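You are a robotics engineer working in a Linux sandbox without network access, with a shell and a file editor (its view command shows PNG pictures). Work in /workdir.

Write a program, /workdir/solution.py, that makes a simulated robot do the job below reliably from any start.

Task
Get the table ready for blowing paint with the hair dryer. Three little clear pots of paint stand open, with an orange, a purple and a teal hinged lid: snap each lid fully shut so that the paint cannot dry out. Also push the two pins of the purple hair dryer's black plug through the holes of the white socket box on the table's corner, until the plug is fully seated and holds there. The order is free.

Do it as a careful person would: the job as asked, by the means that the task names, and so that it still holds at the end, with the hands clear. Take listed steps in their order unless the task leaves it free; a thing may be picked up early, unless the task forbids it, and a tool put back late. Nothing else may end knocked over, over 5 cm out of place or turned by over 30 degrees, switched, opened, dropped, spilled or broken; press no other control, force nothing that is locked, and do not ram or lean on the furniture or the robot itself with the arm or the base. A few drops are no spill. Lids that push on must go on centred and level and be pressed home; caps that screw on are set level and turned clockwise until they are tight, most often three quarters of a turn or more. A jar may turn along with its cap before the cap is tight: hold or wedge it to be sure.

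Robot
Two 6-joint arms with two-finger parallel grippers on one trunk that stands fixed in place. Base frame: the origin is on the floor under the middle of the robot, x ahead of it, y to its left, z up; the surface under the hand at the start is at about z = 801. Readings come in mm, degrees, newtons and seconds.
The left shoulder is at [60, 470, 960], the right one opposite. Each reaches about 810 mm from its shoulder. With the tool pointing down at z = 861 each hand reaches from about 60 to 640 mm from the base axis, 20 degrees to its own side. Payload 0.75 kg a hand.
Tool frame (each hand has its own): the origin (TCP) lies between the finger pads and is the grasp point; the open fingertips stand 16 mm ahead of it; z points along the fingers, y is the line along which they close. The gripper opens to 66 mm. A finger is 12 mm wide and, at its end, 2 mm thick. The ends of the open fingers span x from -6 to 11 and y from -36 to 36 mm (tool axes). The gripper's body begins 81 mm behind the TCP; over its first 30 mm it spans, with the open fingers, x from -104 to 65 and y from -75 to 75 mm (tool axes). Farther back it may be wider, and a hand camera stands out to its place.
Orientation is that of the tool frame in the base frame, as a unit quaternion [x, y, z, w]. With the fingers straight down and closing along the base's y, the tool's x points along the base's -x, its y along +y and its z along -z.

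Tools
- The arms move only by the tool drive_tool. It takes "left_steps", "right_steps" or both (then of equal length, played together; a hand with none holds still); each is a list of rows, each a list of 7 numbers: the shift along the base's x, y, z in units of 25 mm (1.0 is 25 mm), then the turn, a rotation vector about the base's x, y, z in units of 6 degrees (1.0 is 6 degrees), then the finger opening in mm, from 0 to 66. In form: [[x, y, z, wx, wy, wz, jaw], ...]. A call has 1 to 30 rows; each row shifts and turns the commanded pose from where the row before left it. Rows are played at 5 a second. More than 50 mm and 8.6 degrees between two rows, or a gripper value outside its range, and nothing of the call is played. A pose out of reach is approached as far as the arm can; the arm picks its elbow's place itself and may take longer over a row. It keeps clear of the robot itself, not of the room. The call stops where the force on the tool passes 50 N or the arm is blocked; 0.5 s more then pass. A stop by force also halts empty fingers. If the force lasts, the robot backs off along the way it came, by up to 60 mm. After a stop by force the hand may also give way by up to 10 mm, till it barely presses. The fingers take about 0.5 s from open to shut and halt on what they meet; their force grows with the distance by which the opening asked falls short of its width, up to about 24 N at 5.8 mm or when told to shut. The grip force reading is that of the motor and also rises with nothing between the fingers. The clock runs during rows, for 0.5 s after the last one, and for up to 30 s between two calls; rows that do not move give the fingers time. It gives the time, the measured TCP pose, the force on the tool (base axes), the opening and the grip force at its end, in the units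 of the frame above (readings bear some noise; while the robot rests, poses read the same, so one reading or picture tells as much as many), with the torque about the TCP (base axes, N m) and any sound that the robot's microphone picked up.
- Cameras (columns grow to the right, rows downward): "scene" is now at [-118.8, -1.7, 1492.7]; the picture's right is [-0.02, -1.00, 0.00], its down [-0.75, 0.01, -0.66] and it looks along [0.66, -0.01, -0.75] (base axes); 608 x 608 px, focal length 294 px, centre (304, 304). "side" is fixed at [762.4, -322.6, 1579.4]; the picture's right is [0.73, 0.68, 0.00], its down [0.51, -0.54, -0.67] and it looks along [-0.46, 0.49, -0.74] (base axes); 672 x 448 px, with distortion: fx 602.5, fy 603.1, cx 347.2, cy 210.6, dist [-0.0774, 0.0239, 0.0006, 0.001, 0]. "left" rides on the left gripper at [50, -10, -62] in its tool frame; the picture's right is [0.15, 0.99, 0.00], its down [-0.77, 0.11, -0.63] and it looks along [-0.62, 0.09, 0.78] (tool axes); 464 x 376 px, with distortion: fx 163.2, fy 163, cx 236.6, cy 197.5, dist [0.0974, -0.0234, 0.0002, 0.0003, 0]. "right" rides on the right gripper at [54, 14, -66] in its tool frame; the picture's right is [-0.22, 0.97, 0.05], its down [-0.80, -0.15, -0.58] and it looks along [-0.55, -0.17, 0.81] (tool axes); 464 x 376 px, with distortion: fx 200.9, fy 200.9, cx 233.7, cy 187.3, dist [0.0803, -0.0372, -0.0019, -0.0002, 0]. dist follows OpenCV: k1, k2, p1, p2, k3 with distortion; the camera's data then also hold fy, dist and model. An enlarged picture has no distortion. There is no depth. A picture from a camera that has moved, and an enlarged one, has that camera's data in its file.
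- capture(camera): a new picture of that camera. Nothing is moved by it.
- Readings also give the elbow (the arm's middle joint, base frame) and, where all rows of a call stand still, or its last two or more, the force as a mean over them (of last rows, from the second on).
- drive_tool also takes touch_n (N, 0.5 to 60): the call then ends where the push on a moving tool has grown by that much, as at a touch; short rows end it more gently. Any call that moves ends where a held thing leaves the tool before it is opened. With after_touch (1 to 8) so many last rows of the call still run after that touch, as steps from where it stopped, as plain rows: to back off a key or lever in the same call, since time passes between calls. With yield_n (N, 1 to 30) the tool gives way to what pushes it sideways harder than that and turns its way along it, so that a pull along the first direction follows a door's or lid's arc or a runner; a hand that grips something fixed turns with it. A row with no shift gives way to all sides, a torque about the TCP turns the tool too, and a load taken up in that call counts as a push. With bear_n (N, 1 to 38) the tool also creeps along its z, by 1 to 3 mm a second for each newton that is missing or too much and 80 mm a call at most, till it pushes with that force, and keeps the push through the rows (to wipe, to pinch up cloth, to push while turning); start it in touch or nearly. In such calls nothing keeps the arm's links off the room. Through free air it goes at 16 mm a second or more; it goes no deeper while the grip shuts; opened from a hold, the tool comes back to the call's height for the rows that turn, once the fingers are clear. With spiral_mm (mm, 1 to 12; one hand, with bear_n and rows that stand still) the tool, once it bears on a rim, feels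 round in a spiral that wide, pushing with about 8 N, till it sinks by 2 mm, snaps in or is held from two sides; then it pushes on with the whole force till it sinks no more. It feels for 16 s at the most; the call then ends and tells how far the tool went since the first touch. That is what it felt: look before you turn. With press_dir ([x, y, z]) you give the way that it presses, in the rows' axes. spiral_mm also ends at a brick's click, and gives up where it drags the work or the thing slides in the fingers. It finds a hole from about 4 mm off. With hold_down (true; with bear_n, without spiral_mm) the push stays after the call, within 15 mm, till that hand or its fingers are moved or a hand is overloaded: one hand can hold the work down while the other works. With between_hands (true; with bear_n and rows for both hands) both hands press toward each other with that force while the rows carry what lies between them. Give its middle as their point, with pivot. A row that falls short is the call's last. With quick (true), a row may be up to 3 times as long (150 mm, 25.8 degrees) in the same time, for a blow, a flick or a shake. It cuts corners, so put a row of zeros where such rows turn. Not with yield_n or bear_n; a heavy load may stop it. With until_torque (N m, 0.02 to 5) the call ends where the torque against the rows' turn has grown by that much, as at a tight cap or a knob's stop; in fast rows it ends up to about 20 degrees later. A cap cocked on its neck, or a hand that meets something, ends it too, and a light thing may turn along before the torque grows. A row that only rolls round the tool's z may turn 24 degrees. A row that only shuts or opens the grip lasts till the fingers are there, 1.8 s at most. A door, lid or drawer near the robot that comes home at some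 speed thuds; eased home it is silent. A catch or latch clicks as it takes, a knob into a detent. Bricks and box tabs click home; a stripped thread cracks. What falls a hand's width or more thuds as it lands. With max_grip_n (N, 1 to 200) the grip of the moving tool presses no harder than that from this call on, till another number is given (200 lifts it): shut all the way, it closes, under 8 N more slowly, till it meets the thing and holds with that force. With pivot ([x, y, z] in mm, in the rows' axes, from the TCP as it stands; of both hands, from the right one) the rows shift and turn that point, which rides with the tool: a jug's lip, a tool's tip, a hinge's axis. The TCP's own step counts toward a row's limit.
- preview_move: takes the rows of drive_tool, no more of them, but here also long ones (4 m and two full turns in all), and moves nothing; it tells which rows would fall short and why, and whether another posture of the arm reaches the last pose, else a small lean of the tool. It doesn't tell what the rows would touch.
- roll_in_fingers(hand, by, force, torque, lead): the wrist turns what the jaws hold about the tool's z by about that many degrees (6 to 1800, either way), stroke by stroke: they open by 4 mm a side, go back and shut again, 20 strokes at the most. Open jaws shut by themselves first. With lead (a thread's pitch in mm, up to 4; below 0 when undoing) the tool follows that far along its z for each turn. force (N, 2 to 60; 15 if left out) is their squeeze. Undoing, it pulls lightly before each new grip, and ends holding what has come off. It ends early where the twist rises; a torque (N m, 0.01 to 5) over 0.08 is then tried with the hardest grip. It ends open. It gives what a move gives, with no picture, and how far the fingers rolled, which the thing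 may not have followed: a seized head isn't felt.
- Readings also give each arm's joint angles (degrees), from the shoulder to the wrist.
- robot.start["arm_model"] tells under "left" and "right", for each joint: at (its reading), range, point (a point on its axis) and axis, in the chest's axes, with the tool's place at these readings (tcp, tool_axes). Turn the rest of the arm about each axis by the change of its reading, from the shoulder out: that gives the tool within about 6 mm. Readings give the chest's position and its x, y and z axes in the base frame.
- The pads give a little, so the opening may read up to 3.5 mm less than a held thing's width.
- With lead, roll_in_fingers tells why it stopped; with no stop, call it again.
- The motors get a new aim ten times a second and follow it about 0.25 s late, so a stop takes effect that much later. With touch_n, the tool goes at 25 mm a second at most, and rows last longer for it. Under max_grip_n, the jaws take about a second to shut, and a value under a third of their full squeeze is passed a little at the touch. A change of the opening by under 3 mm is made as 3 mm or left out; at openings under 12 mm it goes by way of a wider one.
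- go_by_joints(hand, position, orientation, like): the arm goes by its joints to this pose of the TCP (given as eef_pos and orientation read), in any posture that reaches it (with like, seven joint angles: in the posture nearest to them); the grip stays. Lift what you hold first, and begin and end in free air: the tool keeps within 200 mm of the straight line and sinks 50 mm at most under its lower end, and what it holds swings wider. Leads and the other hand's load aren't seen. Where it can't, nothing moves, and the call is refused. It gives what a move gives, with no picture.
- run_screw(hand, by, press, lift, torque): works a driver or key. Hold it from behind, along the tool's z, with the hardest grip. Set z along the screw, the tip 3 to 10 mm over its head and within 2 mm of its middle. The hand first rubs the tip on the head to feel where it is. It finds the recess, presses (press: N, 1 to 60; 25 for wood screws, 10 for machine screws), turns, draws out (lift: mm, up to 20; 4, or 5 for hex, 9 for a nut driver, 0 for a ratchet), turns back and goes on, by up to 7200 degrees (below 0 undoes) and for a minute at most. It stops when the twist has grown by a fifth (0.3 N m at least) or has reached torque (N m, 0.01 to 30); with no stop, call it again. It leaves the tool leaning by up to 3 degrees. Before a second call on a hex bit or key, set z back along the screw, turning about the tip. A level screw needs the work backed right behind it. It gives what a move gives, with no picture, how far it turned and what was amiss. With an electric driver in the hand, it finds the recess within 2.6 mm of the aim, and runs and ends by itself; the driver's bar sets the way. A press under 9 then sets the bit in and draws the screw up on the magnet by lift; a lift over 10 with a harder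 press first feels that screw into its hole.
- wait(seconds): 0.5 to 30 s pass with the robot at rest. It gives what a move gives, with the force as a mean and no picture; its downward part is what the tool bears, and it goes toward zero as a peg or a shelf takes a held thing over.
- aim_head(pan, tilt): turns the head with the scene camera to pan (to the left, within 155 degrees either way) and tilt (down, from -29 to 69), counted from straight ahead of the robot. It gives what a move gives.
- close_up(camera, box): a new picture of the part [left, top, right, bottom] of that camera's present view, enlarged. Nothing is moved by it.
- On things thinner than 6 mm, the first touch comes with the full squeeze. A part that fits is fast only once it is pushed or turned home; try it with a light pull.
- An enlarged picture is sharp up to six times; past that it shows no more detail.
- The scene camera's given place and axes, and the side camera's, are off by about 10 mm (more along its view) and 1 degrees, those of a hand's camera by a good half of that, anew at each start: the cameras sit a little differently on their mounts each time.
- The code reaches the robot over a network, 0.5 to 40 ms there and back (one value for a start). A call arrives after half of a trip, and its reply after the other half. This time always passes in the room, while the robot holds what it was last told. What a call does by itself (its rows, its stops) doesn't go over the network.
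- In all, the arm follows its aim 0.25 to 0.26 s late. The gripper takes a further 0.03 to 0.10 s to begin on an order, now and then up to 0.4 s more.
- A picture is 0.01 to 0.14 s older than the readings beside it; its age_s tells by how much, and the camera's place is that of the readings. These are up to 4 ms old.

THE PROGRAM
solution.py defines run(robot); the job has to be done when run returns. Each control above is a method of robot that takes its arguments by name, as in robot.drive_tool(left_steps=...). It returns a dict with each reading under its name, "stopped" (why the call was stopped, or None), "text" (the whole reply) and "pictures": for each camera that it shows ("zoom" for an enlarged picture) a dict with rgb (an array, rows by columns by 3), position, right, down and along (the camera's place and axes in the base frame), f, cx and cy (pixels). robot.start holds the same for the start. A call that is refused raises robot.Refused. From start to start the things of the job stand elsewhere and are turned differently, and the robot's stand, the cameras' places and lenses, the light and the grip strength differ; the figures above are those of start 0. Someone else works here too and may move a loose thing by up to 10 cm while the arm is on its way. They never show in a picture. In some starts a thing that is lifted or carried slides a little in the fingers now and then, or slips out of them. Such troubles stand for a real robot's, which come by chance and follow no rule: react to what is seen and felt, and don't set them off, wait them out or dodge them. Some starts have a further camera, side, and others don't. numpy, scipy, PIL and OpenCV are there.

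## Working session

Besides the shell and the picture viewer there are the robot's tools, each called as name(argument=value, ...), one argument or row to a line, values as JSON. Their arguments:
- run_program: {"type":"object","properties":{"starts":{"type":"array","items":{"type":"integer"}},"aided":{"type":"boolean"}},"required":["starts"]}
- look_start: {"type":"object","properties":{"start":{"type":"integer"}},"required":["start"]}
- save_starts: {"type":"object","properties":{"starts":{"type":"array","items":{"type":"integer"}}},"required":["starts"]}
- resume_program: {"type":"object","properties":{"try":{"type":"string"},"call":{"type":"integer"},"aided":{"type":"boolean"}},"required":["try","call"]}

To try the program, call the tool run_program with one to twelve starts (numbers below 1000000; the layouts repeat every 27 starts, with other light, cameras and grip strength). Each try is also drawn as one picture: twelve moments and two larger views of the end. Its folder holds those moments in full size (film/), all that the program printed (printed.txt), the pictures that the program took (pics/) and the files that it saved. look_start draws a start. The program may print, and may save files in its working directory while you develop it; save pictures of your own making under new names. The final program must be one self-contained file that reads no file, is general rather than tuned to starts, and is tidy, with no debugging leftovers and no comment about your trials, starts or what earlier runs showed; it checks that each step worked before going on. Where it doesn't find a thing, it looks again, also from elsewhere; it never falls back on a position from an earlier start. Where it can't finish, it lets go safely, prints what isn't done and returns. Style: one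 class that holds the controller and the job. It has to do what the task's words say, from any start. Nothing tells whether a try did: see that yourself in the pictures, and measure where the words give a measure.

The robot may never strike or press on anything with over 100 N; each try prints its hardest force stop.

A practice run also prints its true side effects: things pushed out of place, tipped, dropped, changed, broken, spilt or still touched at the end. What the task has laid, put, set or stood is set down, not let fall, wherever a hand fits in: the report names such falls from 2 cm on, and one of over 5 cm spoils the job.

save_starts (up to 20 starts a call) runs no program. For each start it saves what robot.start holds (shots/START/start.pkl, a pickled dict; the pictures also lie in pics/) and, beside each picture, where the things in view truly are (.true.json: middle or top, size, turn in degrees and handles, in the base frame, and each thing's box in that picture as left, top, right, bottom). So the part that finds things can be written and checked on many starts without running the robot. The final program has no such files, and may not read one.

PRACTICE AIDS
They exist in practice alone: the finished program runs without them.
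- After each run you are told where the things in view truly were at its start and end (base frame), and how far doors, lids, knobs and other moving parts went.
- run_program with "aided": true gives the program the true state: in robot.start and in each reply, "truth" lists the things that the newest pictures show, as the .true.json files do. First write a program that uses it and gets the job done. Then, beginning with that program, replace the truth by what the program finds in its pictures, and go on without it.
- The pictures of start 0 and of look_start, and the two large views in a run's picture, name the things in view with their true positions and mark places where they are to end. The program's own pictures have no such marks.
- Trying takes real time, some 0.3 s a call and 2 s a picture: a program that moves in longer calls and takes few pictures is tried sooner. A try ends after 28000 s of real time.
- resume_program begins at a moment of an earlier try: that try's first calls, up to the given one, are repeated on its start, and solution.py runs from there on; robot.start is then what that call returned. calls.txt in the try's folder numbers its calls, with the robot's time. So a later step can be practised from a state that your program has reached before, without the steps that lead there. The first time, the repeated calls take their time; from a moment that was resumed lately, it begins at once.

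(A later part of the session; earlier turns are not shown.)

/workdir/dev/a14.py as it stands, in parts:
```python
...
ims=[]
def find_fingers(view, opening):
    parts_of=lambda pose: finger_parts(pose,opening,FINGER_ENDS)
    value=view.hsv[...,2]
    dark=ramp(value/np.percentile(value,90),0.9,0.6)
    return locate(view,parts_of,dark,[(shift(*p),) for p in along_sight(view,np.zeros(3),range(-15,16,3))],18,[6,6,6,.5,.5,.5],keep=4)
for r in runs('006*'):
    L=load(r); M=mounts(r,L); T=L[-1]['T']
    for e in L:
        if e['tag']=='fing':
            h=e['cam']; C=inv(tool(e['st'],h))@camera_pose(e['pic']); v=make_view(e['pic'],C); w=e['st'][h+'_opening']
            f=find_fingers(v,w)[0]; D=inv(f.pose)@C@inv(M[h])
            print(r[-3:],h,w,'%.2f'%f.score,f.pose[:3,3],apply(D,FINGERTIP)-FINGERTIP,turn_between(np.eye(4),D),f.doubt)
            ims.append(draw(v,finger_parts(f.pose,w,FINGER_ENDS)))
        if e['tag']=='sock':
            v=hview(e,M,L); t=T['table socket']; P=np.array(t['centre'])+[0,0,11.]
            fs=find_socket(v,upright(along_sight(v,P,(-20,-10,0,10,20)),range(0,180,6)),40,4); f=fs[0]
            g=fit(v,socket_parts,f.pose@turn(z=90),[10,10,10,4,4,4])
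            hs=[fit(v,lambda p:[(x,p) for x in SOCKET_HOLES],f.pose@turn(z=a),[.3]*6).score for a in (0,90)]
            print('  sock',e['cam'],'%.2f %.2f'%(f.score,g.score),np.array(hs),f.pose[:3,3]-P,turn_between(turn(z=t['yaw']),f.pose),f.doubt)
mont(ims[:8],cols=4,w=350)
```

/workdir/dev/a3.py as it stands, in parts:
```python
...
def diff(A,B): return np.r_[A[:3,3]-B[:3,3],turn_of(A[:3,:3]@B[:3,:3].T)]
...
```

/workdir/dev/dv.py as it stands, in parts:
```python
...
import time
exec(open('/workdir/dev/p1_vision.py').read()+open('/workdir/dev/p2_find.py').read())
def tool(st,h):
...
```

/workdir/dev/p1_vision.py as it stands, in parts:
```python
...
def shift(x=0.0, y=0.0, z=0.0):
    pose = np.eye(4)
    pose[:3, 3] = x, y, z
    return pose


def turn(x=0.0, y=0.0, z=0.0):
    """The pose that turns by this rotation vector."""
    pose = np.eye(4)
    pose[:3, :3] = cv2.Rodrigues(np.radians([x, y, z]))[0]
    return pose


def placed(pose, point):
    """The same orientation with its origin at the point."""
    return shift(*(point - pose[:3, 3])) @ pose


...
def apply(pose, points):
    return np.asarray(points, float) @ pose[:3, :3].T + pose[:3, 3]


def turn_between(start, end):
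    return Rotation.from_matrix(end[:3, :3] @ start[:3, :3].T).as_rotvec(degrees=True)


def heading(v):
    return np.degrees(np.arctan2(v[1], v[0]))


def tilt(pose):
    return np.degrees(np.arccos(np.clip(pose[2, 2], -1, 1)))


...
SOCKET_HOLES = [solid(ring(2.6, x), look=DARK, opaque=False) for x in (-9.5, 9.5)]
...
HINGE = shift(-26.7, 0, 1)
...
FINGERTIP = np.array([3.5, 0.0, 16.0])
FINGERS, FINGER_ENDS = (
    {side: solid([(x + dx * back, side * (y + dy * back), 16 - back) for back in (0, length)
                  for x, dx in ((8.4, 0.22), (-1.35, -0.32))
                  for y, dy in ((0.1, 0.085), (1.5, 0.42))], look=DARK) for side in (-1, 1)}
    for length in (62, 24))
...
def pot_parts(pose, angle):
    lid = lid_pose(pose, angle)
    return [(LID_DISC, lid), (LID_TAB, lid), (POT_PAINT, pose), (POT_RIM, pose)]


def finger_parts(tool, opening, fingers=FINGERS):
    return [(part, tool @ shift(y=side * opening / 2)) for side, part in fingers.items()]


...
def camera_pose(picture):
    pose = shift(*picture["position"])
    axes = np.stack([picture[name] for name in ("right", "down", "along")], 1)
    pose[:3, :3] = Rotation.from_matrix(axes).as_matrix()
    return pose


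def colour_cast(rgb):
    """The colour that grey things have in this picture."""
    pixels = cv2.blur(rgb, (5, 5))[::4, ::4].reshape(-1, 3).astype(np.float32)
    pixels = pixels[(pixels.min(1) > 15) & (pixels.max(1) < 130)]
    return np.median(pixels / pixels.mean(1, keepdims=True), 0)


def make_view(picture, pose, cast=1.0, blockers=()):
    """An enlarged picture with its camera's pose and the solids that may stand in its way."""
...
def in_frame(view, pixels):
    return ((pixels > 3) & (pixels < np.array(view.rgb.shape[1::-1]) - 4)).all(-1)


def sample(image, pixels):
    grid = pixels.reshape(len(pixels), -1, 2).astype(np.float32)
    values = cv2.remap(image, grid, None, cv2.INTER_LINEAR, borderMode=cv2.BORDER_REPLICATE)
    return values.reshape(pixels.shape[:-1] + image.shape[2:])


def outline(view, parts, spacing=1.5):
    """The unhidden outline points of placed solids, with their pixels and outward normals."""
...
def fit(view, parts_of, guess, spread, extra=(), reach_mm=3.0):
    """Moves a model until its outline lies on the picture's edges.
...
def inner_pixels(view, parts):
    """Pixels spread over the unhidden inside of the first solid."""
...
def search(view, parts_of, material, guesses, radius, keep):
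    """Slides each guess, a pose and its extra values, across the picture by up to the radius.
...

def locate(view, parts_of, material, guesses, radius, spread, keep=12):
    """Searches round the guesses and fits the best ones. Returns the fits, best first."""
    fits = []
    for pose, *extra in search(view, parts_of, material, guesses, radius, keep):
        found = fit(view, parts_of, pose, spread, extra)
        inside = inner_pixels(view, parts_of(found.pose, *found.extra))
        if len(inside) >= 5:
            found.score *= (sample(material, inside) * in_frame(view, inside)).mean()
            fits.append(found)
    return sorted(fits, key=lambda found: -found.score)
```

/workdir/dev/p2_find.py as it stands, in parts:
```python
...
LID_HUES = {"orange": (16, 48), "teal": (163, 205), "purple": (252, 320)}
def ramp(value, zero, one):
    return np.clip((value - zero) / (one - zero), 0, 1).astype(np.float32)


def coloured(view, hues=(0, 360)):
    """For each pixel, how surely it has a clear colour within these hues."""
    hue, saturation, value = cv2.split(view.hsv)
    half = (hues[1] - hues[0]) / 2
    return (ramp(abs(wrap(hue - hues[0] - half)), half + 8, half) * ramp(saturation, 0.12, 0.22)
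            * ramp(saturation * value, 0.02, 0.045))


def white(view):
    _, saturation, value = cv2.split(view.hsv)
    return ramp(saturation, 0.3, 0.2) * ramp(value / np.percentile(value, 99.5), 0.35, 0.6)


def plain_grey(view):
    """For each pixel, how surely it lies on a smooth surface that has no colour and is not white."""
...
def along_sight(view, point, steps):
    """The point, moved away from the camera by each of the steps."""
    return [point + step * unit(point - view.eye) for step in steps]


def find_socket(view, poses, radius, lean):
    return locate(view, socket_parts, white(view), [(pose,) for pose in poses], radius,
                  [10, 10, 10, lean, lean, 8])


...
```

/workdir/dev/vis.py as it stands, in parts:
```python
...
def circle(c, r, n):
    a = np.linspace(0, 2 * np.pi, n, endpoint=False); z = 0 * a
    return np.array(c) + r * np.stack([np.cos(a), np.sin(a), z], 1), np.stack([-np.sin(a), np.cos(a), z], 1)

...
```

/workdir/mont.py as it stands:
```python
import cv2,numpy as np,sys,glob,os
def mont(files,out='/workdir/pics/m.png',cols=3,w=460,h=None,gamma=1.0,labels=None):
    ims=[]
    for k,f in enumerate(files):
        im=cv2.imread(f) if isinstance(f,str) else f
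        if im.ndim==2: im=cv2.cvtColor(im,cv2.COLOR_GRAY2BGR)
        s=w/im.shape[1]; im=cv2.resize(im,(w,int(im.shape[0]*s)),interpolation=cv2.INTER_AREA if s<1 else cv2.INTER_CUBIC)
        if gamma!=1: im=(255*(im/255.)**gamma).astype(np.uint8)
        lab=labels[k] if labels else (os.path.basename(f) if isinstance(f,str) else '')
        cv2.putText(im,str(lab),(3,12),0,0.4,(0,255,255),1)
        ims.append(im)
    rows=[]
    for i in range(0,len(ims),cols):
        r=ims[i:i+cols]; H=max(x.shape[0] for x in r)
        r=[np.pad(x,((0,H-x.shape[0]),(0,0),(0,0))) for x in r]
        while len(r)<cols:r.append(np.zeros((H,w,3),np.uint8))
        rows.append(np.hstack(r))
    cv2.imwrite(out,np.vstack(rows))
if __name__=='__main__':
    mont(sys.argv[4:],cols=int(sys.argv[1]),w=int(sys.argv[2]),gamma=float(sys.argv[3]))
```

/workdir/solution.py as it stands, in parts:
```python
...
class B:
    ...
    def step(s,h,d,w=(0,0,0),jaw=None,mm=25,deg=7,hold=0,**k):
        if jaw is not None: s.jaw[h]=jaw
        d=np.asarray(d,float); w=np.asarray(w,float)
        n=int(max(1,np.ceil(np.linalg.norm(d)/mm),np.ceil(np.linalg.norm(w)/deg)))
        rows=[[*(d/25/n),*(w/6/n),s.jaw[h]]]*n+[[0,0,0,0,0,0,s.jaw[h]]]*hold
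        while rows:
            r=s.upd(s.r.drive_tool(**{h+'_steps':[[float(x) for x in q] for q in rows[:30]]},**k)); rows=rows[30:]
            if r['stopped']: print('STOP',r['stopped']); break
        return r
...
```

View /workdir/pics/m1.png

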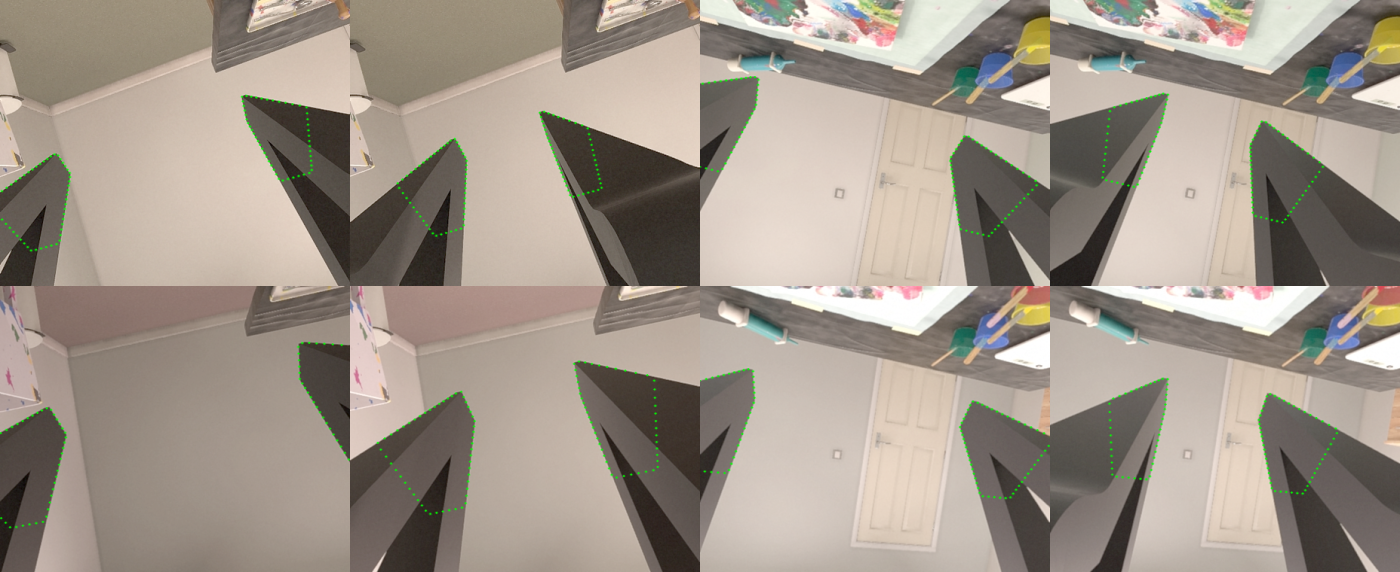

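```bash
cd /workdir/dev && python - <<'E'
s=open('p2_find.py').read()
i=s.index('def find_socket')
s=s[:i]+'''def find_fingers(view, opening):
    """Fits the fingertips in a view whose pose is given in tool axes."""
    value = view.hsv[..., 2]
    dark = ramp(value / np.percentile(value, 90), 0.9, 0.6)
    guesses = [(shift(*point),) for point in along_sight(view, np.zeros(3), range(-15, 16, 3))]
    return locate(view, lambda tool: finger_parts(tool, opening, FINGER_ENDS), dark, guesses, 18,
                  [6, 6, 6, 0.5, 0.5, 0.5], keep=4)


def holes_shown(view, socket):
    """For each of the socket's holes, how clearly it is seen."""
    return [fit(view, lambda pose: [(hole, pose)], socket, [0.3] * 6).score for hole in SOCKET_HOLES]


def find_socket(view, poses, radius, lean):
    spread = [10, 10, 10, lean, lean, 8]
    found = locate(view, socket_parts, white(view), [(pose,) for pose in poses], radius, spread)
    crosswise = found.pose @ turn(z=90)
    if sum(holes_shown(view, crosswise)) > sum(holes_shown(view, found.pose)):
        found.pose = fit(view, socket_parts, crosswise, spread).pose
    return found


def find_pot(view, colour, guesses, radius, lean):
    return locate(view, pot_parts, coloured(view, LID_HUES[colour]), guesses, radius,
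                  [10, 10, 10, lean, lean, 10, 10], keep=16)


def find_plug(view, poses, radius, keep=16):
    return locate(view, plug_parts, plain_grey(view), [(pose,) for pose in poses], radius,
                  [8, 8, 8, 5, 5, 10], keep)
'''
open('p2_find.py','w').write(s)
s=open('p1_vision.py').read()
i=s.index('def locate')
s=s[:i]+'''def locate(view, parts_of, material, guesses, radius, spread, keep=12):
    """Searches round the guesses, fits the likeliest ones and returns the best fit."""
    fits = []
    for pose, *extra in search(view, parts_of, material, guesses, radius, keep):
        found = fit(view, parts_of, pose, spread, extra)
        inside = inner_pixels(view, parts_of(found.pose, *found.extra))
        if len(inside) >= 5:
            found.score *= (sample(material, inside) * in_frame(view, inside)).mean()
            fits.append(found)
    return best_of(fits)


def best_of(fits):
    return max(fits, key=lambda found: found.score, default=SimpleNamespace(score=0.0, pose=np.eye(4)))
'''
open('p1_vision.py','w').write(s)
E
cat > p3_arm.py <<'E'


# ---------------------------------------------------------------- arms

HANDS = ("left", "right")
DOWN = turn(y=180)
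OPEN = 66
ROUGH_TABLE = 801

# Joints: waist, shoulder, elbow, forearm roll, wrist pitch, wrist roll.
JOINT_LOW = np.array([-170, -20, 32, -80, 15, -170])
JOINT_HIGH = np.array([170, 78, 160, 80, 123, 170])
JOINT_PLAY = np.array([0.22, 1.0, 0.45, 0.05, 0.27, 0.22])    # the lead that friction asks for
JOINT_DOUBT = np.array([1.0, 1.0, 1.5, 2.5, 3.0, 3.0])        # how far a reading may be off


def describe_arm(start, hand):
    model = start["arm_model"][hand]
    shoulder, elbow, wrist = np.array(model["point"])[[1, 3, 5]]
    return SimpleNamespace(shoulder=start["chest position"] + shoulder @ start["chest axes"],
                           links=norm(np.diff([shoulder, elbow, wrist, model["tcp"]], axis=0), axis=1),
                           lead=np.zeros(6), offsets=np.zeros(6), jaw=OPEN, sightings=[])


def forward(arm, q):
    upper, fore, hand = arm.links
    return (shift(*arm.shoulder) @ turn(z=q[0]) @ turn(y=q[1]) @ shift(z=upper) @ turn(y=q[2])
            @ shift(z=fore) @ turn(z=q[3]) @ turn(y=q[4]) @ turn(z=q[5]) @ shift(z=hand))


def inverse(arm, tool):
    upper, fore, hand = arm.links
    wrist = apply(tool, [0, 0, -hand]) - arm.shoulder
    bend = np.arccos(np.clip((wrist @ wrist - upper ** 2 - fore ** 2) / (2 * upper * fore), -1, 1))
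    lean = (np.arctan2(norm(wrist[:2]), wrist[2])
            - np.arctan2(fore * np.sin(bend), upper + fore * np.cos(bend)))
    waist, lean, bend = heading(wrist), np.degrees(lean), np.degrees(bend)
    rest = inv(turn(z=waist) @ turn(y=lean + bend)) @ tool
    return np.array([waist, lean, bend, heading(rest[:2, 2]), tilt(rest), heading(rest[2, :2] * [-1, 1])])


def in_reach(arm, tools):
    joints = np.array([inverse(arm, tool) for tool in tools]) - arm.offsets
    return ((joints > JOINT_LOW) & (joints < JOINT_HIGH)).all()


def attitude(yaw=0.0, lean=0.0, toward=0.0):
    """The fingers pointing down, turned by yaw, and then leaning toward a heading."""
    return turn(z=toward) @ turn(y=-lean) @ turn(z=yaw - toward) @ DOWN


def tip_at(point, orientation):
    """The pose of the tool whose shut fingertips are at the point."""
    return placed(orientation, point) @ shift(*-FINGERTIP)


def straight_path(arm, start, end, step):
    """Joint angles, row by row, that take the tool along a straight line."""
    first, last = forward(arm, start)[:3, 3], forward(arm, end)[:3, 3]
    shares = np.linspace(0, 1, int(max(norm(last - first) / step, abs(end - start).max() / 6)) + 2)
    return [inverse(arm, placed(forward(arm, start + share * (end - start)), first + share * (last - first)))
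            for share in shares[1:]]


def rows_between(start, end, jaw):
    move, twist = end[:3, 3] - start[:3, 3], turn_between(start, end)
    count = int(max(norm(move) / 49, norm(twist) / 8.4)) + 1
    return [[*(move / 25 / count).tolist(), *(twist / 6 / count).tolist(), float(jaw)]] * count


# ---------------------------------------------------------------- the job

class Failed(Exception):
    """A step did not work."""


class Job:
    def __init__(self, robot):
        self.robot = robot
        self.state = dict(robot.start)
        self.arms = {hand: describe_arm(robot.start, hand) for hand in HANDS}
        self.lenses = {camera: robot.start["pictures"].get(camera)
                       or robot.capture(camera=camera)["pictures"][camera]
                       for camera in ("scene", *HANDS)}
        self.casts = {camera: colour_cast(lens["rgb"]) for camera, lens in self.lenses.items()}
        for hand, arm in self.arms.items():
            arm.mount = inv(self.read_tool(hand)) @ camera_pose(self.lenses[hand])
        self.table = ROUGH_TABLE
        self.clicks = 0

    # ------------------------------------------------------------ moving

    def read_tool(self, hand):
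        tool = shift(*self.state[f"{hand}_eef_pos"])
        tool[:3, :3] = Rotation.from_quat(self.state[f"{hand}_orientation"]).as_matrix()
        return tool

    def joints(self, hand):
        return inverse(self.arms[hand], self.read_tool(hand))

    def tool(self, hand):
        """The tool's pose, corrected by what the hand's camera has shown of the joints' errors."""
        arm = self.arms[hand]
        return forward(arm, self.joints(hand) + arm.offsets)

    def drive(self, hand, rows, **options):
        """Plays rows and tells whether all of them ran."""
        for first in range(0, len(rows), 30):
            reply = self.robot.drive_tool(**{f"{hand}_steps": rows[first:first + 30]}, **options)
            self.state.update(reply)
            self.clicks += "click" in reply["text"].lower()
            if reply["stopped"]:
                return False
        return True

    def follow(self, hand, tools, step=30.0, jaw=None):
        """Moves in straight lines through the poses, each joint's aim leading it by its play."""
        arm = self.arms[hand]
        arm.jaw = arm.jaw if jaw is None else jaw
        joints = self.joints(hand)
        aim, rows = forward(arm, joints + arm.lead), []
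        for tool in tools:
            for onward in straight_path(arm, joints, inverse(arm, tool) - arm.offsets, step):
                arm.lead = np.clip(arm.lead + 20 * (onward - joints), -JOINT_PLAY, JOINT_PLAY)
                next_aim = forward(arm, onward + arm.lead)
                rows += rows_between(aim, next_aim, arm.jaw)
                joints, aim = onward, next_aim
        if not self.drive(hand, rows + rows_between(aim, aim, arm.jaw)):
            arm.lead = np.zeros(6)
            raise Failed(f"the {hand} arm was stopped: {self.state['stopped']}")
        arm.lead = joints + arm.lead - self.joints(hand)

    def move(self, hand, *tools, step=30.0, jaw=None, within=4.0):
        """Moves through free air and corrects until the tool is within so many mm of the last pose."""
        arm = self.arms[hand]
        for _ in range(4):
            self.follow(hand, tools, step, jaw)
            arm.lead = arm.lead.clip(-JOINT_PLAY, JOINT_PLAY)
            tools, reached = tools[-1:], self.tool(hand)
            if norm([*(tools[0] - reached)[:3, 3], *turn_between(reached, tools[0])]) < within:
                return

    # ------------------------------------------------------------ seeing

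    def camera(self, name):
        return self.tool(name) @ self.arms[name].mount if name in HANDS else camera_pose(self.lenses[name])

    def look(self, camera, point, radius):
        """An enlarged view of what lies within the radius of the point."""
        lens, pose = self.lenses[camera], self.camera(camera)
        size = np.array(lens["rgb"].shape[1::-1])
        local = apply(inv(pose), point).clip([-np.inf, -np.inf, 20])
        matrix = np.array([[lens["f"], 0, lens["cx"]], [0, lens["f"], lens["cy"]], [0, 0, 1.0]])
        pixel = cv2.projectPoints(local[None], np.zeros(3), np.zeros(3), matrix,
                                  np.array(lens.get("dist", [0.0] * 5)))[0].ravel()
        half = size * np.clip(lens["f"] * radius / local[2] / size[1], 1 / 12, 1 / 2)
        pixel = pixel.clip(half, size - half)
        box = [round(float(edge)) for edge in (*(pixel - half), *(pixel + half))]
        picture = self.robot.close_up(camera=camera, box=box)["pictures"]["zoom"]
        fingers = finger_parts(self.tool(camera), self.state[f"{camera}_opening"]) if camera in HANDS else []
        return make_view(picture, pose, self.casts[camera], fingers)

    def rest_pose(self, hand, lean=50):
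        x, y, _ = self.arms[hand].shoulder
        return placed(attitude(0, lean), np.array([x + 340, 1.08 * y, ROUGH_TABLE + 330]))

    def calibrate(self, hand):
        """Finds the camera's place on the hand from the fingertips, held up against the room."""
        arm, fits = self.arms[hand], []
        for lean in (50, 60, 40, 70):
            self.move(hand, self.rest_pose(hand, lean), jaw=OPEN, within=30)
            view = self.look(hand, apply(self.tool(hand), FINGERTIP / 2), 46)
            view.pose, view.eye, view.blockers = arm.mount, arm.mount[:3, 3], []
            fits.append(find_fingers(view, self.state[f"{hand}_opening"]))
            if fits[-1].score > 0.5:
                break
        arm.mount = inv(best_of(fits).pose) @ arm.mount

    def note_sighting(self, hand, thing, found):
        """Refits the joints' errors so that things at rest stand level and look still from all sides."""
        arm = self.arms[hand]
        if norm((found.pose - thing.pose)[:3, 3]) > 15:
            thing.stay = object()
        thing.pose = found.pose
        seen = inv(self.tool(hand)) @ found.pose
        arm.sightings.append((thing.stay, self.joints(hand), seen, np.hypot(found.doubt[:6], [1, 1, 1, .3, .3, .3])))

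        def misfit(offsets):
            stays = {}
            for stay, joints, relative, doubt in arm.sightings[-12:]:
                pose = forward(arm, joints + offsets) @ relative
                stays.setdefault(stay, []).append((pose, doubt))
            misses = [offsets / JOINT_DOUBT]
            for poses, doubts in (zip(*entries) for entries in stays.values()):
                level = turn(z=heading(poses[0][:3, 0]))
                values = np.array([[*pose[:3, 3], *turn_between(level, pose)] for pose in poses])
                mean = np.average(values, 0, np.power(doubts, -2)) * [1, 1, 1, 0, 0, 1]
                misses.append(((values - mean) / doubts).ravel())
            return np.concatenate(misses)

        arm.offsets = least_squares(misfit, arm.offsets, loss="soft_l1", f_scale=2).x
        thing.pose = self.tool(hand) @ seen
E
cat > shim.py <<'E'


# ---- practice shim
import time as _time, pickle as _pickle, traceback as _tb
np.set_printoptions(precision=1, suppress=True, linewidth=200)
_G = SimpleNamespace(T={}, n=0, calls=0, log=[], job=None)
class _Robot:
    def __init__(s, r): s.r=r; s.start=r.start; s.Refused=r.Refused; s._t(r.start)
    def _t(s, r):
        for t in r.get('truth', None) or []: _G.T[t['name']]=t
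        return r
    def __getattr__(s, n):
        def f(**k):
            _G.calls+=1; r=s._t(getattr(s.r,n)(**k))
            if n=='drive_tool':
                x=[l for l in r['text'].split('\n') if l.strip() and not l.startswith(('left','right','t:','chest','head'))]
                if r['stopped'] or any('heard' in l.lower() or 'sound' in l.lower() or 'micro' in l.lower() for l in x): print('   #%d'%_G.calls,r['stopped'],x)
            return r
        return f
def _draw(v,parts,tag,gamma=0.6):
    im=(255*(v.rgb[...,::-1]/255.)**gamma).astype(np.uint8).copy()
    if parts:
        for p in outline(v,parts,2.5).pixels:
            if np.abs(p).max()<5000: cv2.circle(im,(int(p[0]*16),int(p[1]*16)),14,(0,255,0),-1,cv2.LINE_AA,4)
    cv2.putText(im,tag,(4,im.shape[0]-8),0,0.6,(0,255,255),2)
    _G.n+=1; cv2.imwrite('v%03d_c%03d.jpg'%(_G.n,_G.calls),im)
def _tpot(c):
    t=_G.T[c+' pot lid']; a=t['axis']; return shift(*t['pivot'])@turn(z=np.degrees(np.arctan2(a[0],-a[1])))@inv(HINGE),t['now']
E
cat > x1.py <<'E'
def run(robot):
    j=Job(_Robot(robot))
    for h in HANDS: j.calibrate(h)
    def tr(c,tag,h):
        v=j.look(h,pot.pose[:3,3],70); P,a=_tpot(c); t=_G.T[c+'-lidded pot']
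        print(' ',tag,'ang',a,'pot',t['centre'],t['yaw'],t['tilt'],'tip',apply(inv(pot.pose)@j.tool(h),FINGERTIP),'F',np.array(j.state[h+'_wrist_force']),'lead',j.arms[h].lead); _draw(v,None,tag)
    for c in ('orange','teal','purple'):
        j.look('scene',np.array([480,200,850.]),300); P,a=_tpot(c)
        pot=SimpleNamespace(pose=P,angle=a,stay=object())
        h=min(HANDS,key=lambda h:norm(j.arms[h].shoulder-P[:3,3])); arm=j.arms[h]
        tow=heading(P[:3,3]-arm.shoulder); yaw=np.clip(heading(P[:3,0]),-35,35)
        for lean in range(0,60,5):
            R=attitude(yaw,lean,tow)
            if in_reach(arm,[tip_at(apply(P,p),R) for p in ([20,0,100],[20,0,-20])]): break
        print(c,h,'yaw',yaw,'lean',lean)
        def see(rad):
            v=j.look(h,apply(pot.pose,[-10,0,10]),50+rad)
            g=[(placed(pot.pose,p)@turn(z=y),pot.angle+d) for p in along_sight(v,pot.pose[:3,3],(-12,0,12)) for y in (-6,0,6) for d in (-5,0,5)]
            f=find_pot(v,c,g,rad,4); _draw(v,pot_parts(f.pose,*f.extra),c+' %.2f'%f.score); j.note_sighting(h,pot,f); pot.angle=f.extra[0]
            P,a=_tpot(c); print('  see %.2f'%f.score,(pot.pose-P)[:3,3],turn_between(P,pot.pose),'%.1f/%.1f'%(pot.angle,a),'off',arm.offsets,'doubt',f.doubt)
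        here=apply(j.tool(h),FINGERTIP)
        j.move(h,tip_at(apply(P,[20,0,200]),R),tip_at(apply(P,[20,0,100]),R),jaw=OPEN); see(35)
        back=-26.7+60*np.cos(np.radians(pot.angle))-22
        j.move(h,tip_at(apply(pot.pose,[back,0,85]),R)); see(15)
        j.move(h,j.tool(h),jaw=0)
        j.move(h,tip_at(apply(pot.pose,[back,0,42]),R),step=12,within=2); tr(c,'behind',h)
        for x,z in ([-40,42],[-27,42],[-12,38],[0,29],[8,16],[10,9]):
            j.follow(h,[tip_at(apply(pot.pose,[x,0,z]),R)],5); tr(c,'%d,%d'%(x,z),h)
        j.follow(h,[tip_at(apply(pot.pose,[8,0,40]),R)],10); j.robot.wait(seconds=2); tr(c,'up',h)
        for z in (8,4,1,-3,-7,-11,-15,-20):
            n=j.clicks; j.follow(h,[tip_at(apply(pot.pose,[11,0,z]),R)],5); tr(c,'z%d'%z,h)
            if j.clicks>n: break
        j.move(h,tip_at(apply(pot.pose,[8,0,40]),R),step=12);j.move(h,j.tool(h),jaw=OPEN); tr(c,'up',h); pot.angle=3; see(15)
        j.move(h,tip_at(apply(pot.pose,[0,0,150]),R))
E
cat > ../mk.sh <<'E'
#!/bin/bash
# usage: mk.sh files...   (joined after p1, p2, p3)
cd /workdir/dev; cat p1_vision.py p2_find.py p3_arm.py "$@" > ../solution.py; python -m py_compile ../solution.py && rm -rf ../__pycache__
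E
chmod +x ../mk.sh; ../mk.sh shim.py x1.py
```

```text
(no output)
```

run_program(
  starts=[0],
  aided=true,
)

```text
start 0: the program ran to its end; ended at 131 s after 145 calls; force stops 0; side effects: none; picture: runs/008_start0/film.png
truly, at the start (base frame, mm): orange pot lid middle [407.0, 120.0, 870.0], turned to 100.0 degrees (shut 0.0, open 130.0); purple pot lid middle [471.0, 275.0, 870.0], turned to 100.0 degrees (shut 0.0, open 130.0); teal pot lid middle [366.0, 228.0, 869.0], turned to 108.6 degrees (shut 0.0, open 130.0); hair dryer plug middle [459.0, -65.0, 822.0], turned 103.0 degrees; table socket middle [379.0, -171.0, 835.0], turned 96.0 degrees; timer dial middle [344.0, 104.0, 849.0], turned to 0.0 degrees (shut 0.0, open 355.0); kitchen timer middle [344.0, 104.0, 818.0], turned 132.0 degrees; bottle cap middle [358.0, 508.0, 949.0], turned 51.0 degrees; teal-lidded pot middle [392.0, 255.0, 821.0], turned 135.0 degrees; orange-lidded pot middle [437.0, 134.0, 821.0], turned 115.0 degrees; red paint bottle middle [358.0, 508.0, 877.0], turned 51.0 degrees; purple-lidded pot middle [504.0, 273.0, 821.0], turned 86.0 degrees; bottle cap middle [336.0, 597.0, 949.0], turned 128.0 degrees; hair dryer middle [610.0, 84.0, 824.0], turned 104.0 degrees; yellow paint bottle middle [336.0, 597.0, 877.0], turned 128.0 degrees; bottle cap middle [374.0, 667.0, 949.0], turned 74.0 degrees
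truly, at the end (base frame, mm): orange pot lid middle [440.0, 132.0, 843.0], turned to -0.0 degrees (shut 0.0, open 130.0); purple pot lid middle [506.0, 271.0, 843.0], turned to -0.0 degrees (shut 0.0, open 130.0); teal pot lid middle [394.0, 254.0, 843.0], turned to -0.0 degrees (shut 0.0, open 130.0); hair dryer plug middle [459.0, -65.0, 822.0], turned 103.0 degrees; table socket middle [379.0, -171.0, 835.0], turned 96.0 degrees; purple-lidded pot middle [504.0, 271.0, 821.0], turned 85.0 degrees; teal-lidded pot middle [392.0, 253.0, 821.0], turned 135.0 degrees; orange-lidded pot middle [438.0, 132.0, 821.0], turned 115.0 degrees; timer dial middle [344.0, 104.0, 849.0], turned to 0.0 degrees (shut 0.0, open 355.0); bottle cap middle [358.0, 508.0, 949.0], turned 51.0 degrees; hair dryer middle [610.0, 84.0, 824.0], turned 104.0 degrees; tall clear cup middle [749.0, 299.0, 860.0], turned 113.0 degrees; kitchen timer middle [344.0, 104.0, 818.0], turned 132.0 degrees; red paint bottle middle [358.0, 508.0, 877.0], turned 51.0 degrees; hair dryer switch middle [640.0, 36.0, 849.0], slid to -0.0 (shut 0.0, open 16.0); pouring medium pump middle [789.0, 456.0, 1000.0], slid to -0.0 (shut 0.0, open 18.0)
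truly, parts that move: orange pot lid turns from 0 (shut) to 130 (open) degrees: 100 at the start, -0 to 100 on the way, -0 at the end; purple pot lid turns from 0 (shut) to 130 (open) degrees: 100 at the start, -0 to 100 on the way, -0 at the end; teal pot lid turns from 0 (shut) to 130 (open) degrees: 108.6 at the start, 0 to 108.6 on the way, -0 at the end; timer dial turns from 0 (shut) to 355 (open) degrees: 0 at the start, 0 to 0 on the way, 0 at the end; hair dryer switch slides from 0 (shut) to 16 (open) mm: -0 at the start, -0 to -0 on the way, -0 at the end; pouring medium pump slides from 0 (shut) to 18 (open) mm: -0 at the start, -0 to -0 on the way, -0 at the end
 -0.8 -0.   0.  -0.2  0.1]
  see 0.85 [-8.2 10.9 -2.5] [-2.1  0.3 -0.4] 2.9/-0.0 off [ 0.  -0.2  1.3  2.9  1.3  0.8] doubt [0.1 0.2 2.1 3.  2.8 0.7 3.9]
purple left yaw -4.004172940709388 lean 0
  see 0.77 [-5.3 10.1 -1.4] [-0.1 -0.1 -0.2] 100.1/100.0 off [ 0.  -0.2  1.3  2.9  1.3  0.7] doubt [0.1 0.1 0.6 0.2 0.4 0.3 0.4]
  see 0.68 [-6.8  9.5  1.7] [0.  0.2 0.2] 99.9/100.0 off [0.  0.1 0.3 3.  2.1 0.4] doubt [0.3 0.1 0.5 0.2 0.3 0.3 0.5]
  behind ang 100.0 pot [504.0, 273.0, 821.0] 86.0 0 tip [-57.7  -1.   42.2] F [ 2.6 -0.8 -6.6] lead [-0.1 -1.  -0.2 -0.1 -0.1  0. ]
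  -40,42 ang 90.4 pot [504.0, 273.0, 821.0] 86.0 0 tip [-40.4   0.7  40.5] F [-17.5   5.5  -1. ] lead [ 0.1  1.  -0.7 -0.   0.5  0.3]
  -27,42 ang 78.6 pot [504.0, 273.0, 821.0] 86.0 0 tip [-27.5   0.7  40.6] F [-16.3   6.7  -2. ] lead [ 0.1  0.9 -0.6  0.1  0.4  0.4]
  -12,38 ang 59.2 pot [504.0, 273.0, 821.0] 86.0 0 tip [-12.5   1.   36. ] F [-19.1   7.9  -2.5] lead [ 0.1  1.  -0.8  0.2  0.6  0.3]
  0,29 ang 38.7 pot [504.0, 273.0, 821.0] 86.0 0 tip [-0.8  1.  26.5] F [-19.    7.9  -1.3] lead [ 0.   0.9 -0.8  0.3  0.5  0.3]
  8,16 ang 17.4 pot [504.0, 273.0, 821.0] 86.0 0 tip [ 7.5  0.1 13.1] F [-18.6   6.6   0.2] lead [ 0.2  0.9 -0.9  0.2  0.3  0.2]
  10,9 ang 8.3 pot [504.0, 273.0, 821.0] 86.0 0 tip [9.5 0.3 6.6] F [-17.4   8.3   2.9] lead [ 0.1  0.9 -0.8  0.2  0.2  0.1]
  up ang 8.3 pot [504.0, 273.0, 821.0] 86.0 0 tip [ 6.6 -1.1 34. ] F [ -0.4   0.6 -10.1] lead [-0.1 -1.6 -0.6  0.1  0.5  0.2]
  z8 ang 6.9 pot [504.0, 273.0, 821.0] 86.0 0 tip [11.2  1.2  5.7] F [ 5.  -1.3  5.8] lead [ 0.   0.9  0.2  0.2  0.1 -0.1]
  z4 ang 3.6 pot [503.0, 272.0, 821.0] 86.0 0 tip [11.3  0.5  3.2] F [3.2 0.  7.6] lead [-0.3  1.   0.3  0.1 -0.  -0.2]
  z1 ang 3.2 pot [504.0, 272.0, 821.0] 86.0 1 tip [12.4  0.1  3. ] F [ 6.6 -1.1 11.1] lead [-0.2  1.2  0.5 -0.1 -0.1 -0.1]
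  z-3 ang 2.7 pot [504.0, 272.0, 822.0] 86.0 2 tip [13.2  0.1  2.3] F [10.4 -2.4 15.5] lead [-0.3  1.6  0.5 -0.2 -0.2  0.3]
  z-7 ang 1.0 pot [505.0, 271.0, 822.0] 86.0 2 tip [14.  -0.5  1.6] F [ 8.  -0.8 18.7] lead [-0.2  1.9  0.7 -0.1 -0.4  0.3]
   #136 None ['heard: click']
  z-11 ang -0.0 pot [505.0, 271.0, 822.0] 86.0 2 tip [14.2 -0.4  0.6] F [ 9.8 -1.5 22.8] lead [-0.3  2.6  0.1 -0.1  0.3 -0. ]
  up ang -0.0 pot [504.0, 271.0, 821.0] 85.0 0 tip [ 9.8  1.3 42.4] F [-0.2 -0.7 -7.3] lead [ 0.  -0.9  0.2 -0.1 -0.2  0.1]
  see 0.80 [-5.7 10.1 -1. ] [ 0.7 -0.9  0.4] 2.5/-0.0 off [0.  0.  0.4 2.9 2.  0.5] doubt [0.2 0.1 2.1 1.9 3.7 0.7 4. ]
```

```bash
cd /workdir && head -42 runs/008_start0/printed.txt | cut -c1-170; ls runs/008_start0 | tr '\n' ' '; cd runs/008_start0; python ../../mont.py 4 380 1 v001* v002* v003* v007* v010* v014* v016* v017* v018* v019* v020* v021*
```

```text
orange left yaw 24.77514056883192 lean 0
  see 0.74 [-2.  10.1 -0.3] [-0.1  0.   0.5] 100.6/100.0 off [-0.   0.2  0.5  2.8  1.9 -0.1] doubt [0.1 0.1 0.5 0.3 0.3 0.3 0.4]
  see 0.87 [-4.9 10.7  7.9] [0.1 0.2 0.3] 100.2/100.0 off [-0.  -0.5  0.3  2.8  2.7  0.5] doubt [0.2 0.2 0.5 0.3 0.3 0.3 0.5]
  behind ang 100.0 pot [437.0, 134.0, 821.0] 115.0 0 tip [-59.8   0.1  40.5] F [ 11.8 -13.7   0.7] lead [ 0.1 -1.   0.5  0.1 -0.3 -0. ]
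  -40,42 ang 91.9 pot [437.0, 134.0, 821.0] 114.0 0 tip [-40.9   1.1  42. ] F [-15.4  14.3  -2.2] lead [ 0.3  1.  -0.4  0.1 -0.1  0.3]
  -27,42 ang 79.5 pot [437.0, 134.0, 821.0] 114.0 0 tip [-27.4   1.   42. ] F [-15.5  14.1  -0.9] lead [ 0.2  0.9 -0.2  0.1 -0.3  0.2]
  -12,38 ang 59.6 pot [437.0, 134.0, 821.0] 114.0 0 tip [-11.2   0.8  37.7] F [-16.2  13.3  -0.9] lead [ 0.1  1.1 -0.8  0.1  0.   0.1]
  0,29 ang 42.4 pot [437.0, 134.0, 821.0] 114.0 0 tip [-1.3  1.7 28.7] F [-15.6  13.   -0.2] lead [ 0.2  1.4 -1.3  0.2  0.2  0.1]
  8,16 ang 22.6 pot [437.0, 134.0, 821.0] 114.0 0 tip [ 7.8  1.8 16.3] F [-11.7   9.1   1.8] lead [ 0.   1.4 -1.1  0.3  0.1 -0.2]
  10,9 ang 13.3 pot [437.0, 134.0, 821.0] 114.0 0 tip [9.3 0.6 9.5] F [-11.3   9.4   2.3] lead [ 0.2  1.3 -0.9  0.2  0.  -0.2]
  up ang 13.3 pot [437.0, 134.0, 821.0] 114.0 0 tip [ 5.8  1.  35.1] F [-0.1  1.5 -8.7] lead [-0.1 -1.4 -0.8  0.3  0.3 -0.2]
  z8 ang 8.9 pot [437.0, 134.0, 821.0] 114.0 0 tip [10.   2.   6.2] F [ 2.8 -4.2  6.2] lead [ 0.1  1.4 -0.6  0.4  0.5 -0.4]
  z4 ang 4.3 pot [436.0, 134.0, 821.0] 115.0 0 tip [8.2 1.9 2.8] F [-16.2  14.7  -1.2] lead [-0.1  1.1 -0.9  0.4  0.1 -0.6]
  z1 ang 3.7 pot [438.0, 133.0, 822.0] 115.0 3 tip [10.9 -0.3  2.5] F [-4.7  2.1  4.5] lead [ 0.2  1.3 -0.7  0.2 -0.  -0.4]
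  z-3 ang 1.0 pot [437.0, 133.0, 821.0] 115.0 1 tip [ 9.9 -0.  -0. ] F [10.5 -7.9 12.2] lead [-0.2  1.6 -0.   0.3  0.  -0.4]
  z-7 ang 0.9 pot [438.0, 132.0, 821.0] 115.0 1 tip [10.  -0.7  0.1] F [-10.3   9.3  11.6] lead [-0.1  2.  -0.7  0.2 -0.3 -0.3]
   #43 None ['heard: click']
  z-11 ang -0.0 pot [439.0, 131.0, 822.0] 115.0 4 tip [12.  -2.9  0.1] F [ 0.6 -2.3 14.9] lead [ 0.2  2.3 -0.5  0.3 -0.  -0.2]
  up ang -0.0 pot [438.0, 132.0, 821.0] 115.0 0 tip [ 7.2 -1.2 41.1] F [ 0.9 -1.  -6.4] lead [-0.  -0.9  0.  -0.1 -0.1  0. ]
  see 0.87 [-5.4  9.7 -2.8] [-0.5 -0.9 -1.2] 1.8/-0.0 off [ 0.  -0.1  1.3  2.7  1.2  1.2] doubt [0.2 0.1 2.1 2.1 3.5 0.7 3.9]
teal left yaw 35.0 lean 0
  see 0.80 [-5.9 12.  -1.3] [-0.8  0.7 -0.7] 110.4/108.6 off [ 0.  -0.2  1.3  3.   1.2  1.1] doubt [0.1 0.1 0.6 0.3 0.3 0.3 0.5]
  see 0.82 [-8.1 11.3  0.5] [-0.1 -0.1 -0.1] 108.7/108.6 off [-0.  -0.5  1.6  3.   1.3  0.7] doubt [0.2 0.2 0.5 0.2 0.2 0.3 0.4]
  behind ang 108.6 pot [392.0, 255.0, 821.0] 135.0 0 tip [-70.8   0.8  41.2] F [-8.8  8.6 -3.7] lead [-0.2  0.4 -0.5  0.1  0.3 -0.2]
  -40,42 ang 89.2 pot [392.0, 255.0, 821.0] 135.0 0 tip [-39.7   0.2  42. ] F [-12.7   9.1  -1.2] lead [ 0.1  1.1 -0.5  0.1  0.3 -0.1]
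  -27,42 ang 77.1 pot [392.0, 255.0, 821.0] 135.0 0 tip [-27.    0.5  41.4] F [-13.4   8.2  -1.5] lead [ 0.2  0.9 -0.5  0.1  0.2 -0.1]
  -12,38 ang 60.8 pot [392.0, 255.0, 821.0] 135.0 0 tip [-12.3  -1.5  39.1] F [-9.9  4.8  1.3] lead [ 0.3  1.1 -0.4 -0.  -0.1  0.2]
  0,29 ang 40.7 pot [392.0, 255.0, 821.0] 135.0 0 tip [-0.1 -0.1 28.9] F [ 2.  -1.7  6.4] lead [0.2 1.2 0.2 0.  0.1 0.3]
  8,16 ang 21.0 pot [392.0, 255.0, 821.0] 135.0 0 tip [ 8.5 -0.6 16.2] F [ 2.1 -2.8  7.4] lead [ 0.1  1.1  0.3  0.2  0.  -0.1]
  10,9 ang 12.7 pot [392.0, 255.0, 821.0] 135.0 0 tip [10.3 -0.3  9.8] F [ 2.7 -2.4  6.8] lead [ 0.1  1.2  0.3  0.2 -0.  -0.3]
  up ang 12.7 pot [392.0, 255.0, 821.0] 135.0 0 tip [ 7.5 -0.6 39.1] F [ -0.6   2.3 -10.1] lead [-0.3 -1.2 -0.4  0.3  0.3 -0.3]
  z8 ang 11.9 pot [392.0, 255.0, 821.0] 135.0 0 tip [10.9 -0.8  9. ] F [ 2.3 -2.   6.6] lead [0.2 1.3 0.2 0.1 0.2 0.2]
  z4 ang 6.4 pot [392.0, 255.0, 821.0] 135.0 0 tip [11.1 -0.9  4.7] F [ 2.2 -1.5  6.1] lead [ 0.1  1.1  0.2  0.2 -0.1  0.1]
  z1 ang 3.5 pot [391.0, 254.0, 821.0] 135.0 0 tip [10.9 -1.1  2.3] F [ 5.3 -1.8  9.5] lead [-0.2  1.4  0.1  0.   0.5 -0.2]
  z-3 ang 3.4 pot [391.0, 254.0, 821.0] 135.0 1 tip [11.  -1.   2.1] F [-10.9   5.6   6.4] lead [ 0.   1.8 -0.5  0.5  0.2 -0.4]
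  z-7 ang 2.9 pot [392.0, 254.0, 822.0] 135.0 3 tip [11.9 -3.1  1.6] F [ 0.2  1.7 16.9] lead [-0.3  2.3  0.4  0.2 -0.1 -0.4]
  z-11 ang 2.5 pot [393.0, 253.0, 822.0] 135.0 4 tip [12.4 -4.5  1.4] F [ 2.3  1.7 23.9] lead [-0.3  2.8  0.6  0.2 -0.2 -0.4]
   #91 None ['heard: click']
  z-15 ang 0.0 pot [394.0, 252.0, 822.0] 135.0 3 tip [12.3 -5.1 -0.4] F [-2.9  3.9 24.2] lead [-0.2  3.1  0.5 -0.  -0.2 -0.3]
  up ang -0.0 pot [392.0, 253.0, 821.0] 135.0 0 tip [ 6.8 -1.5 42. ] F [ 6.8 -2.8 -5.6] lead [-0.1 -0.8 -0.   0.  -0.2  0.1]
  see 0.85 [-8.2 10.9 -2.5] [-2.1  0.3 -0.4] 2.9/-0.0 off [ 0.  -0.2  1.3  2.9  1.3  0.8] doubt [0.1 0.2 2.1 3.  2.8 0.7 3.9]
purple left yaw -4.004172940709388 lean 0
calls.txt film film.png pics printed.txt solution.py v001_c009.jpg v002_c011.jpg v003_c017.jpg v004_c019.jpg v005_c021.jpg v006_c023.jpg v007_c025.jpg v008_c027.jpg v009_c029.jpg v010_c032.jpg v011_c034.jpg v012_c036.jpg v013_c038.jpg v014_c040.jpg v015_c042.jpg v016_c044.jpg v017_c048.jpg v018_c049.jpg v019_c056.jpg v020_c058.jpg v021_c063.jpg v022_c065.jpg v023_c067.jpg v024_c069.jpg v025_c071.jpg v026_c073.jpg v027_c075.jpg v028_c078.jpg v029_c080.jpg v030_c082.jpg v031_c084.jpg v032_c086.jpg v033_c088.jpg v034_c090.jpg v035_c092.jpg v036_c095.jpg v037_c096.jpg v038_c102.jpg v039_c105.jpg v040_c110.jpg v041_c112.jpg v042_c114.jpg v043_c116.jpg v044_c118.jpg v045_c120.jpg v046_c122.jpg v047_c125.jpg v048_c127.jpg v049_c129.jpg v050_c131.jpg v051_c133.jpg v052_c135.jpg v053_c137.jpg v054_c141.jpg v055_c142.jpg 
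```

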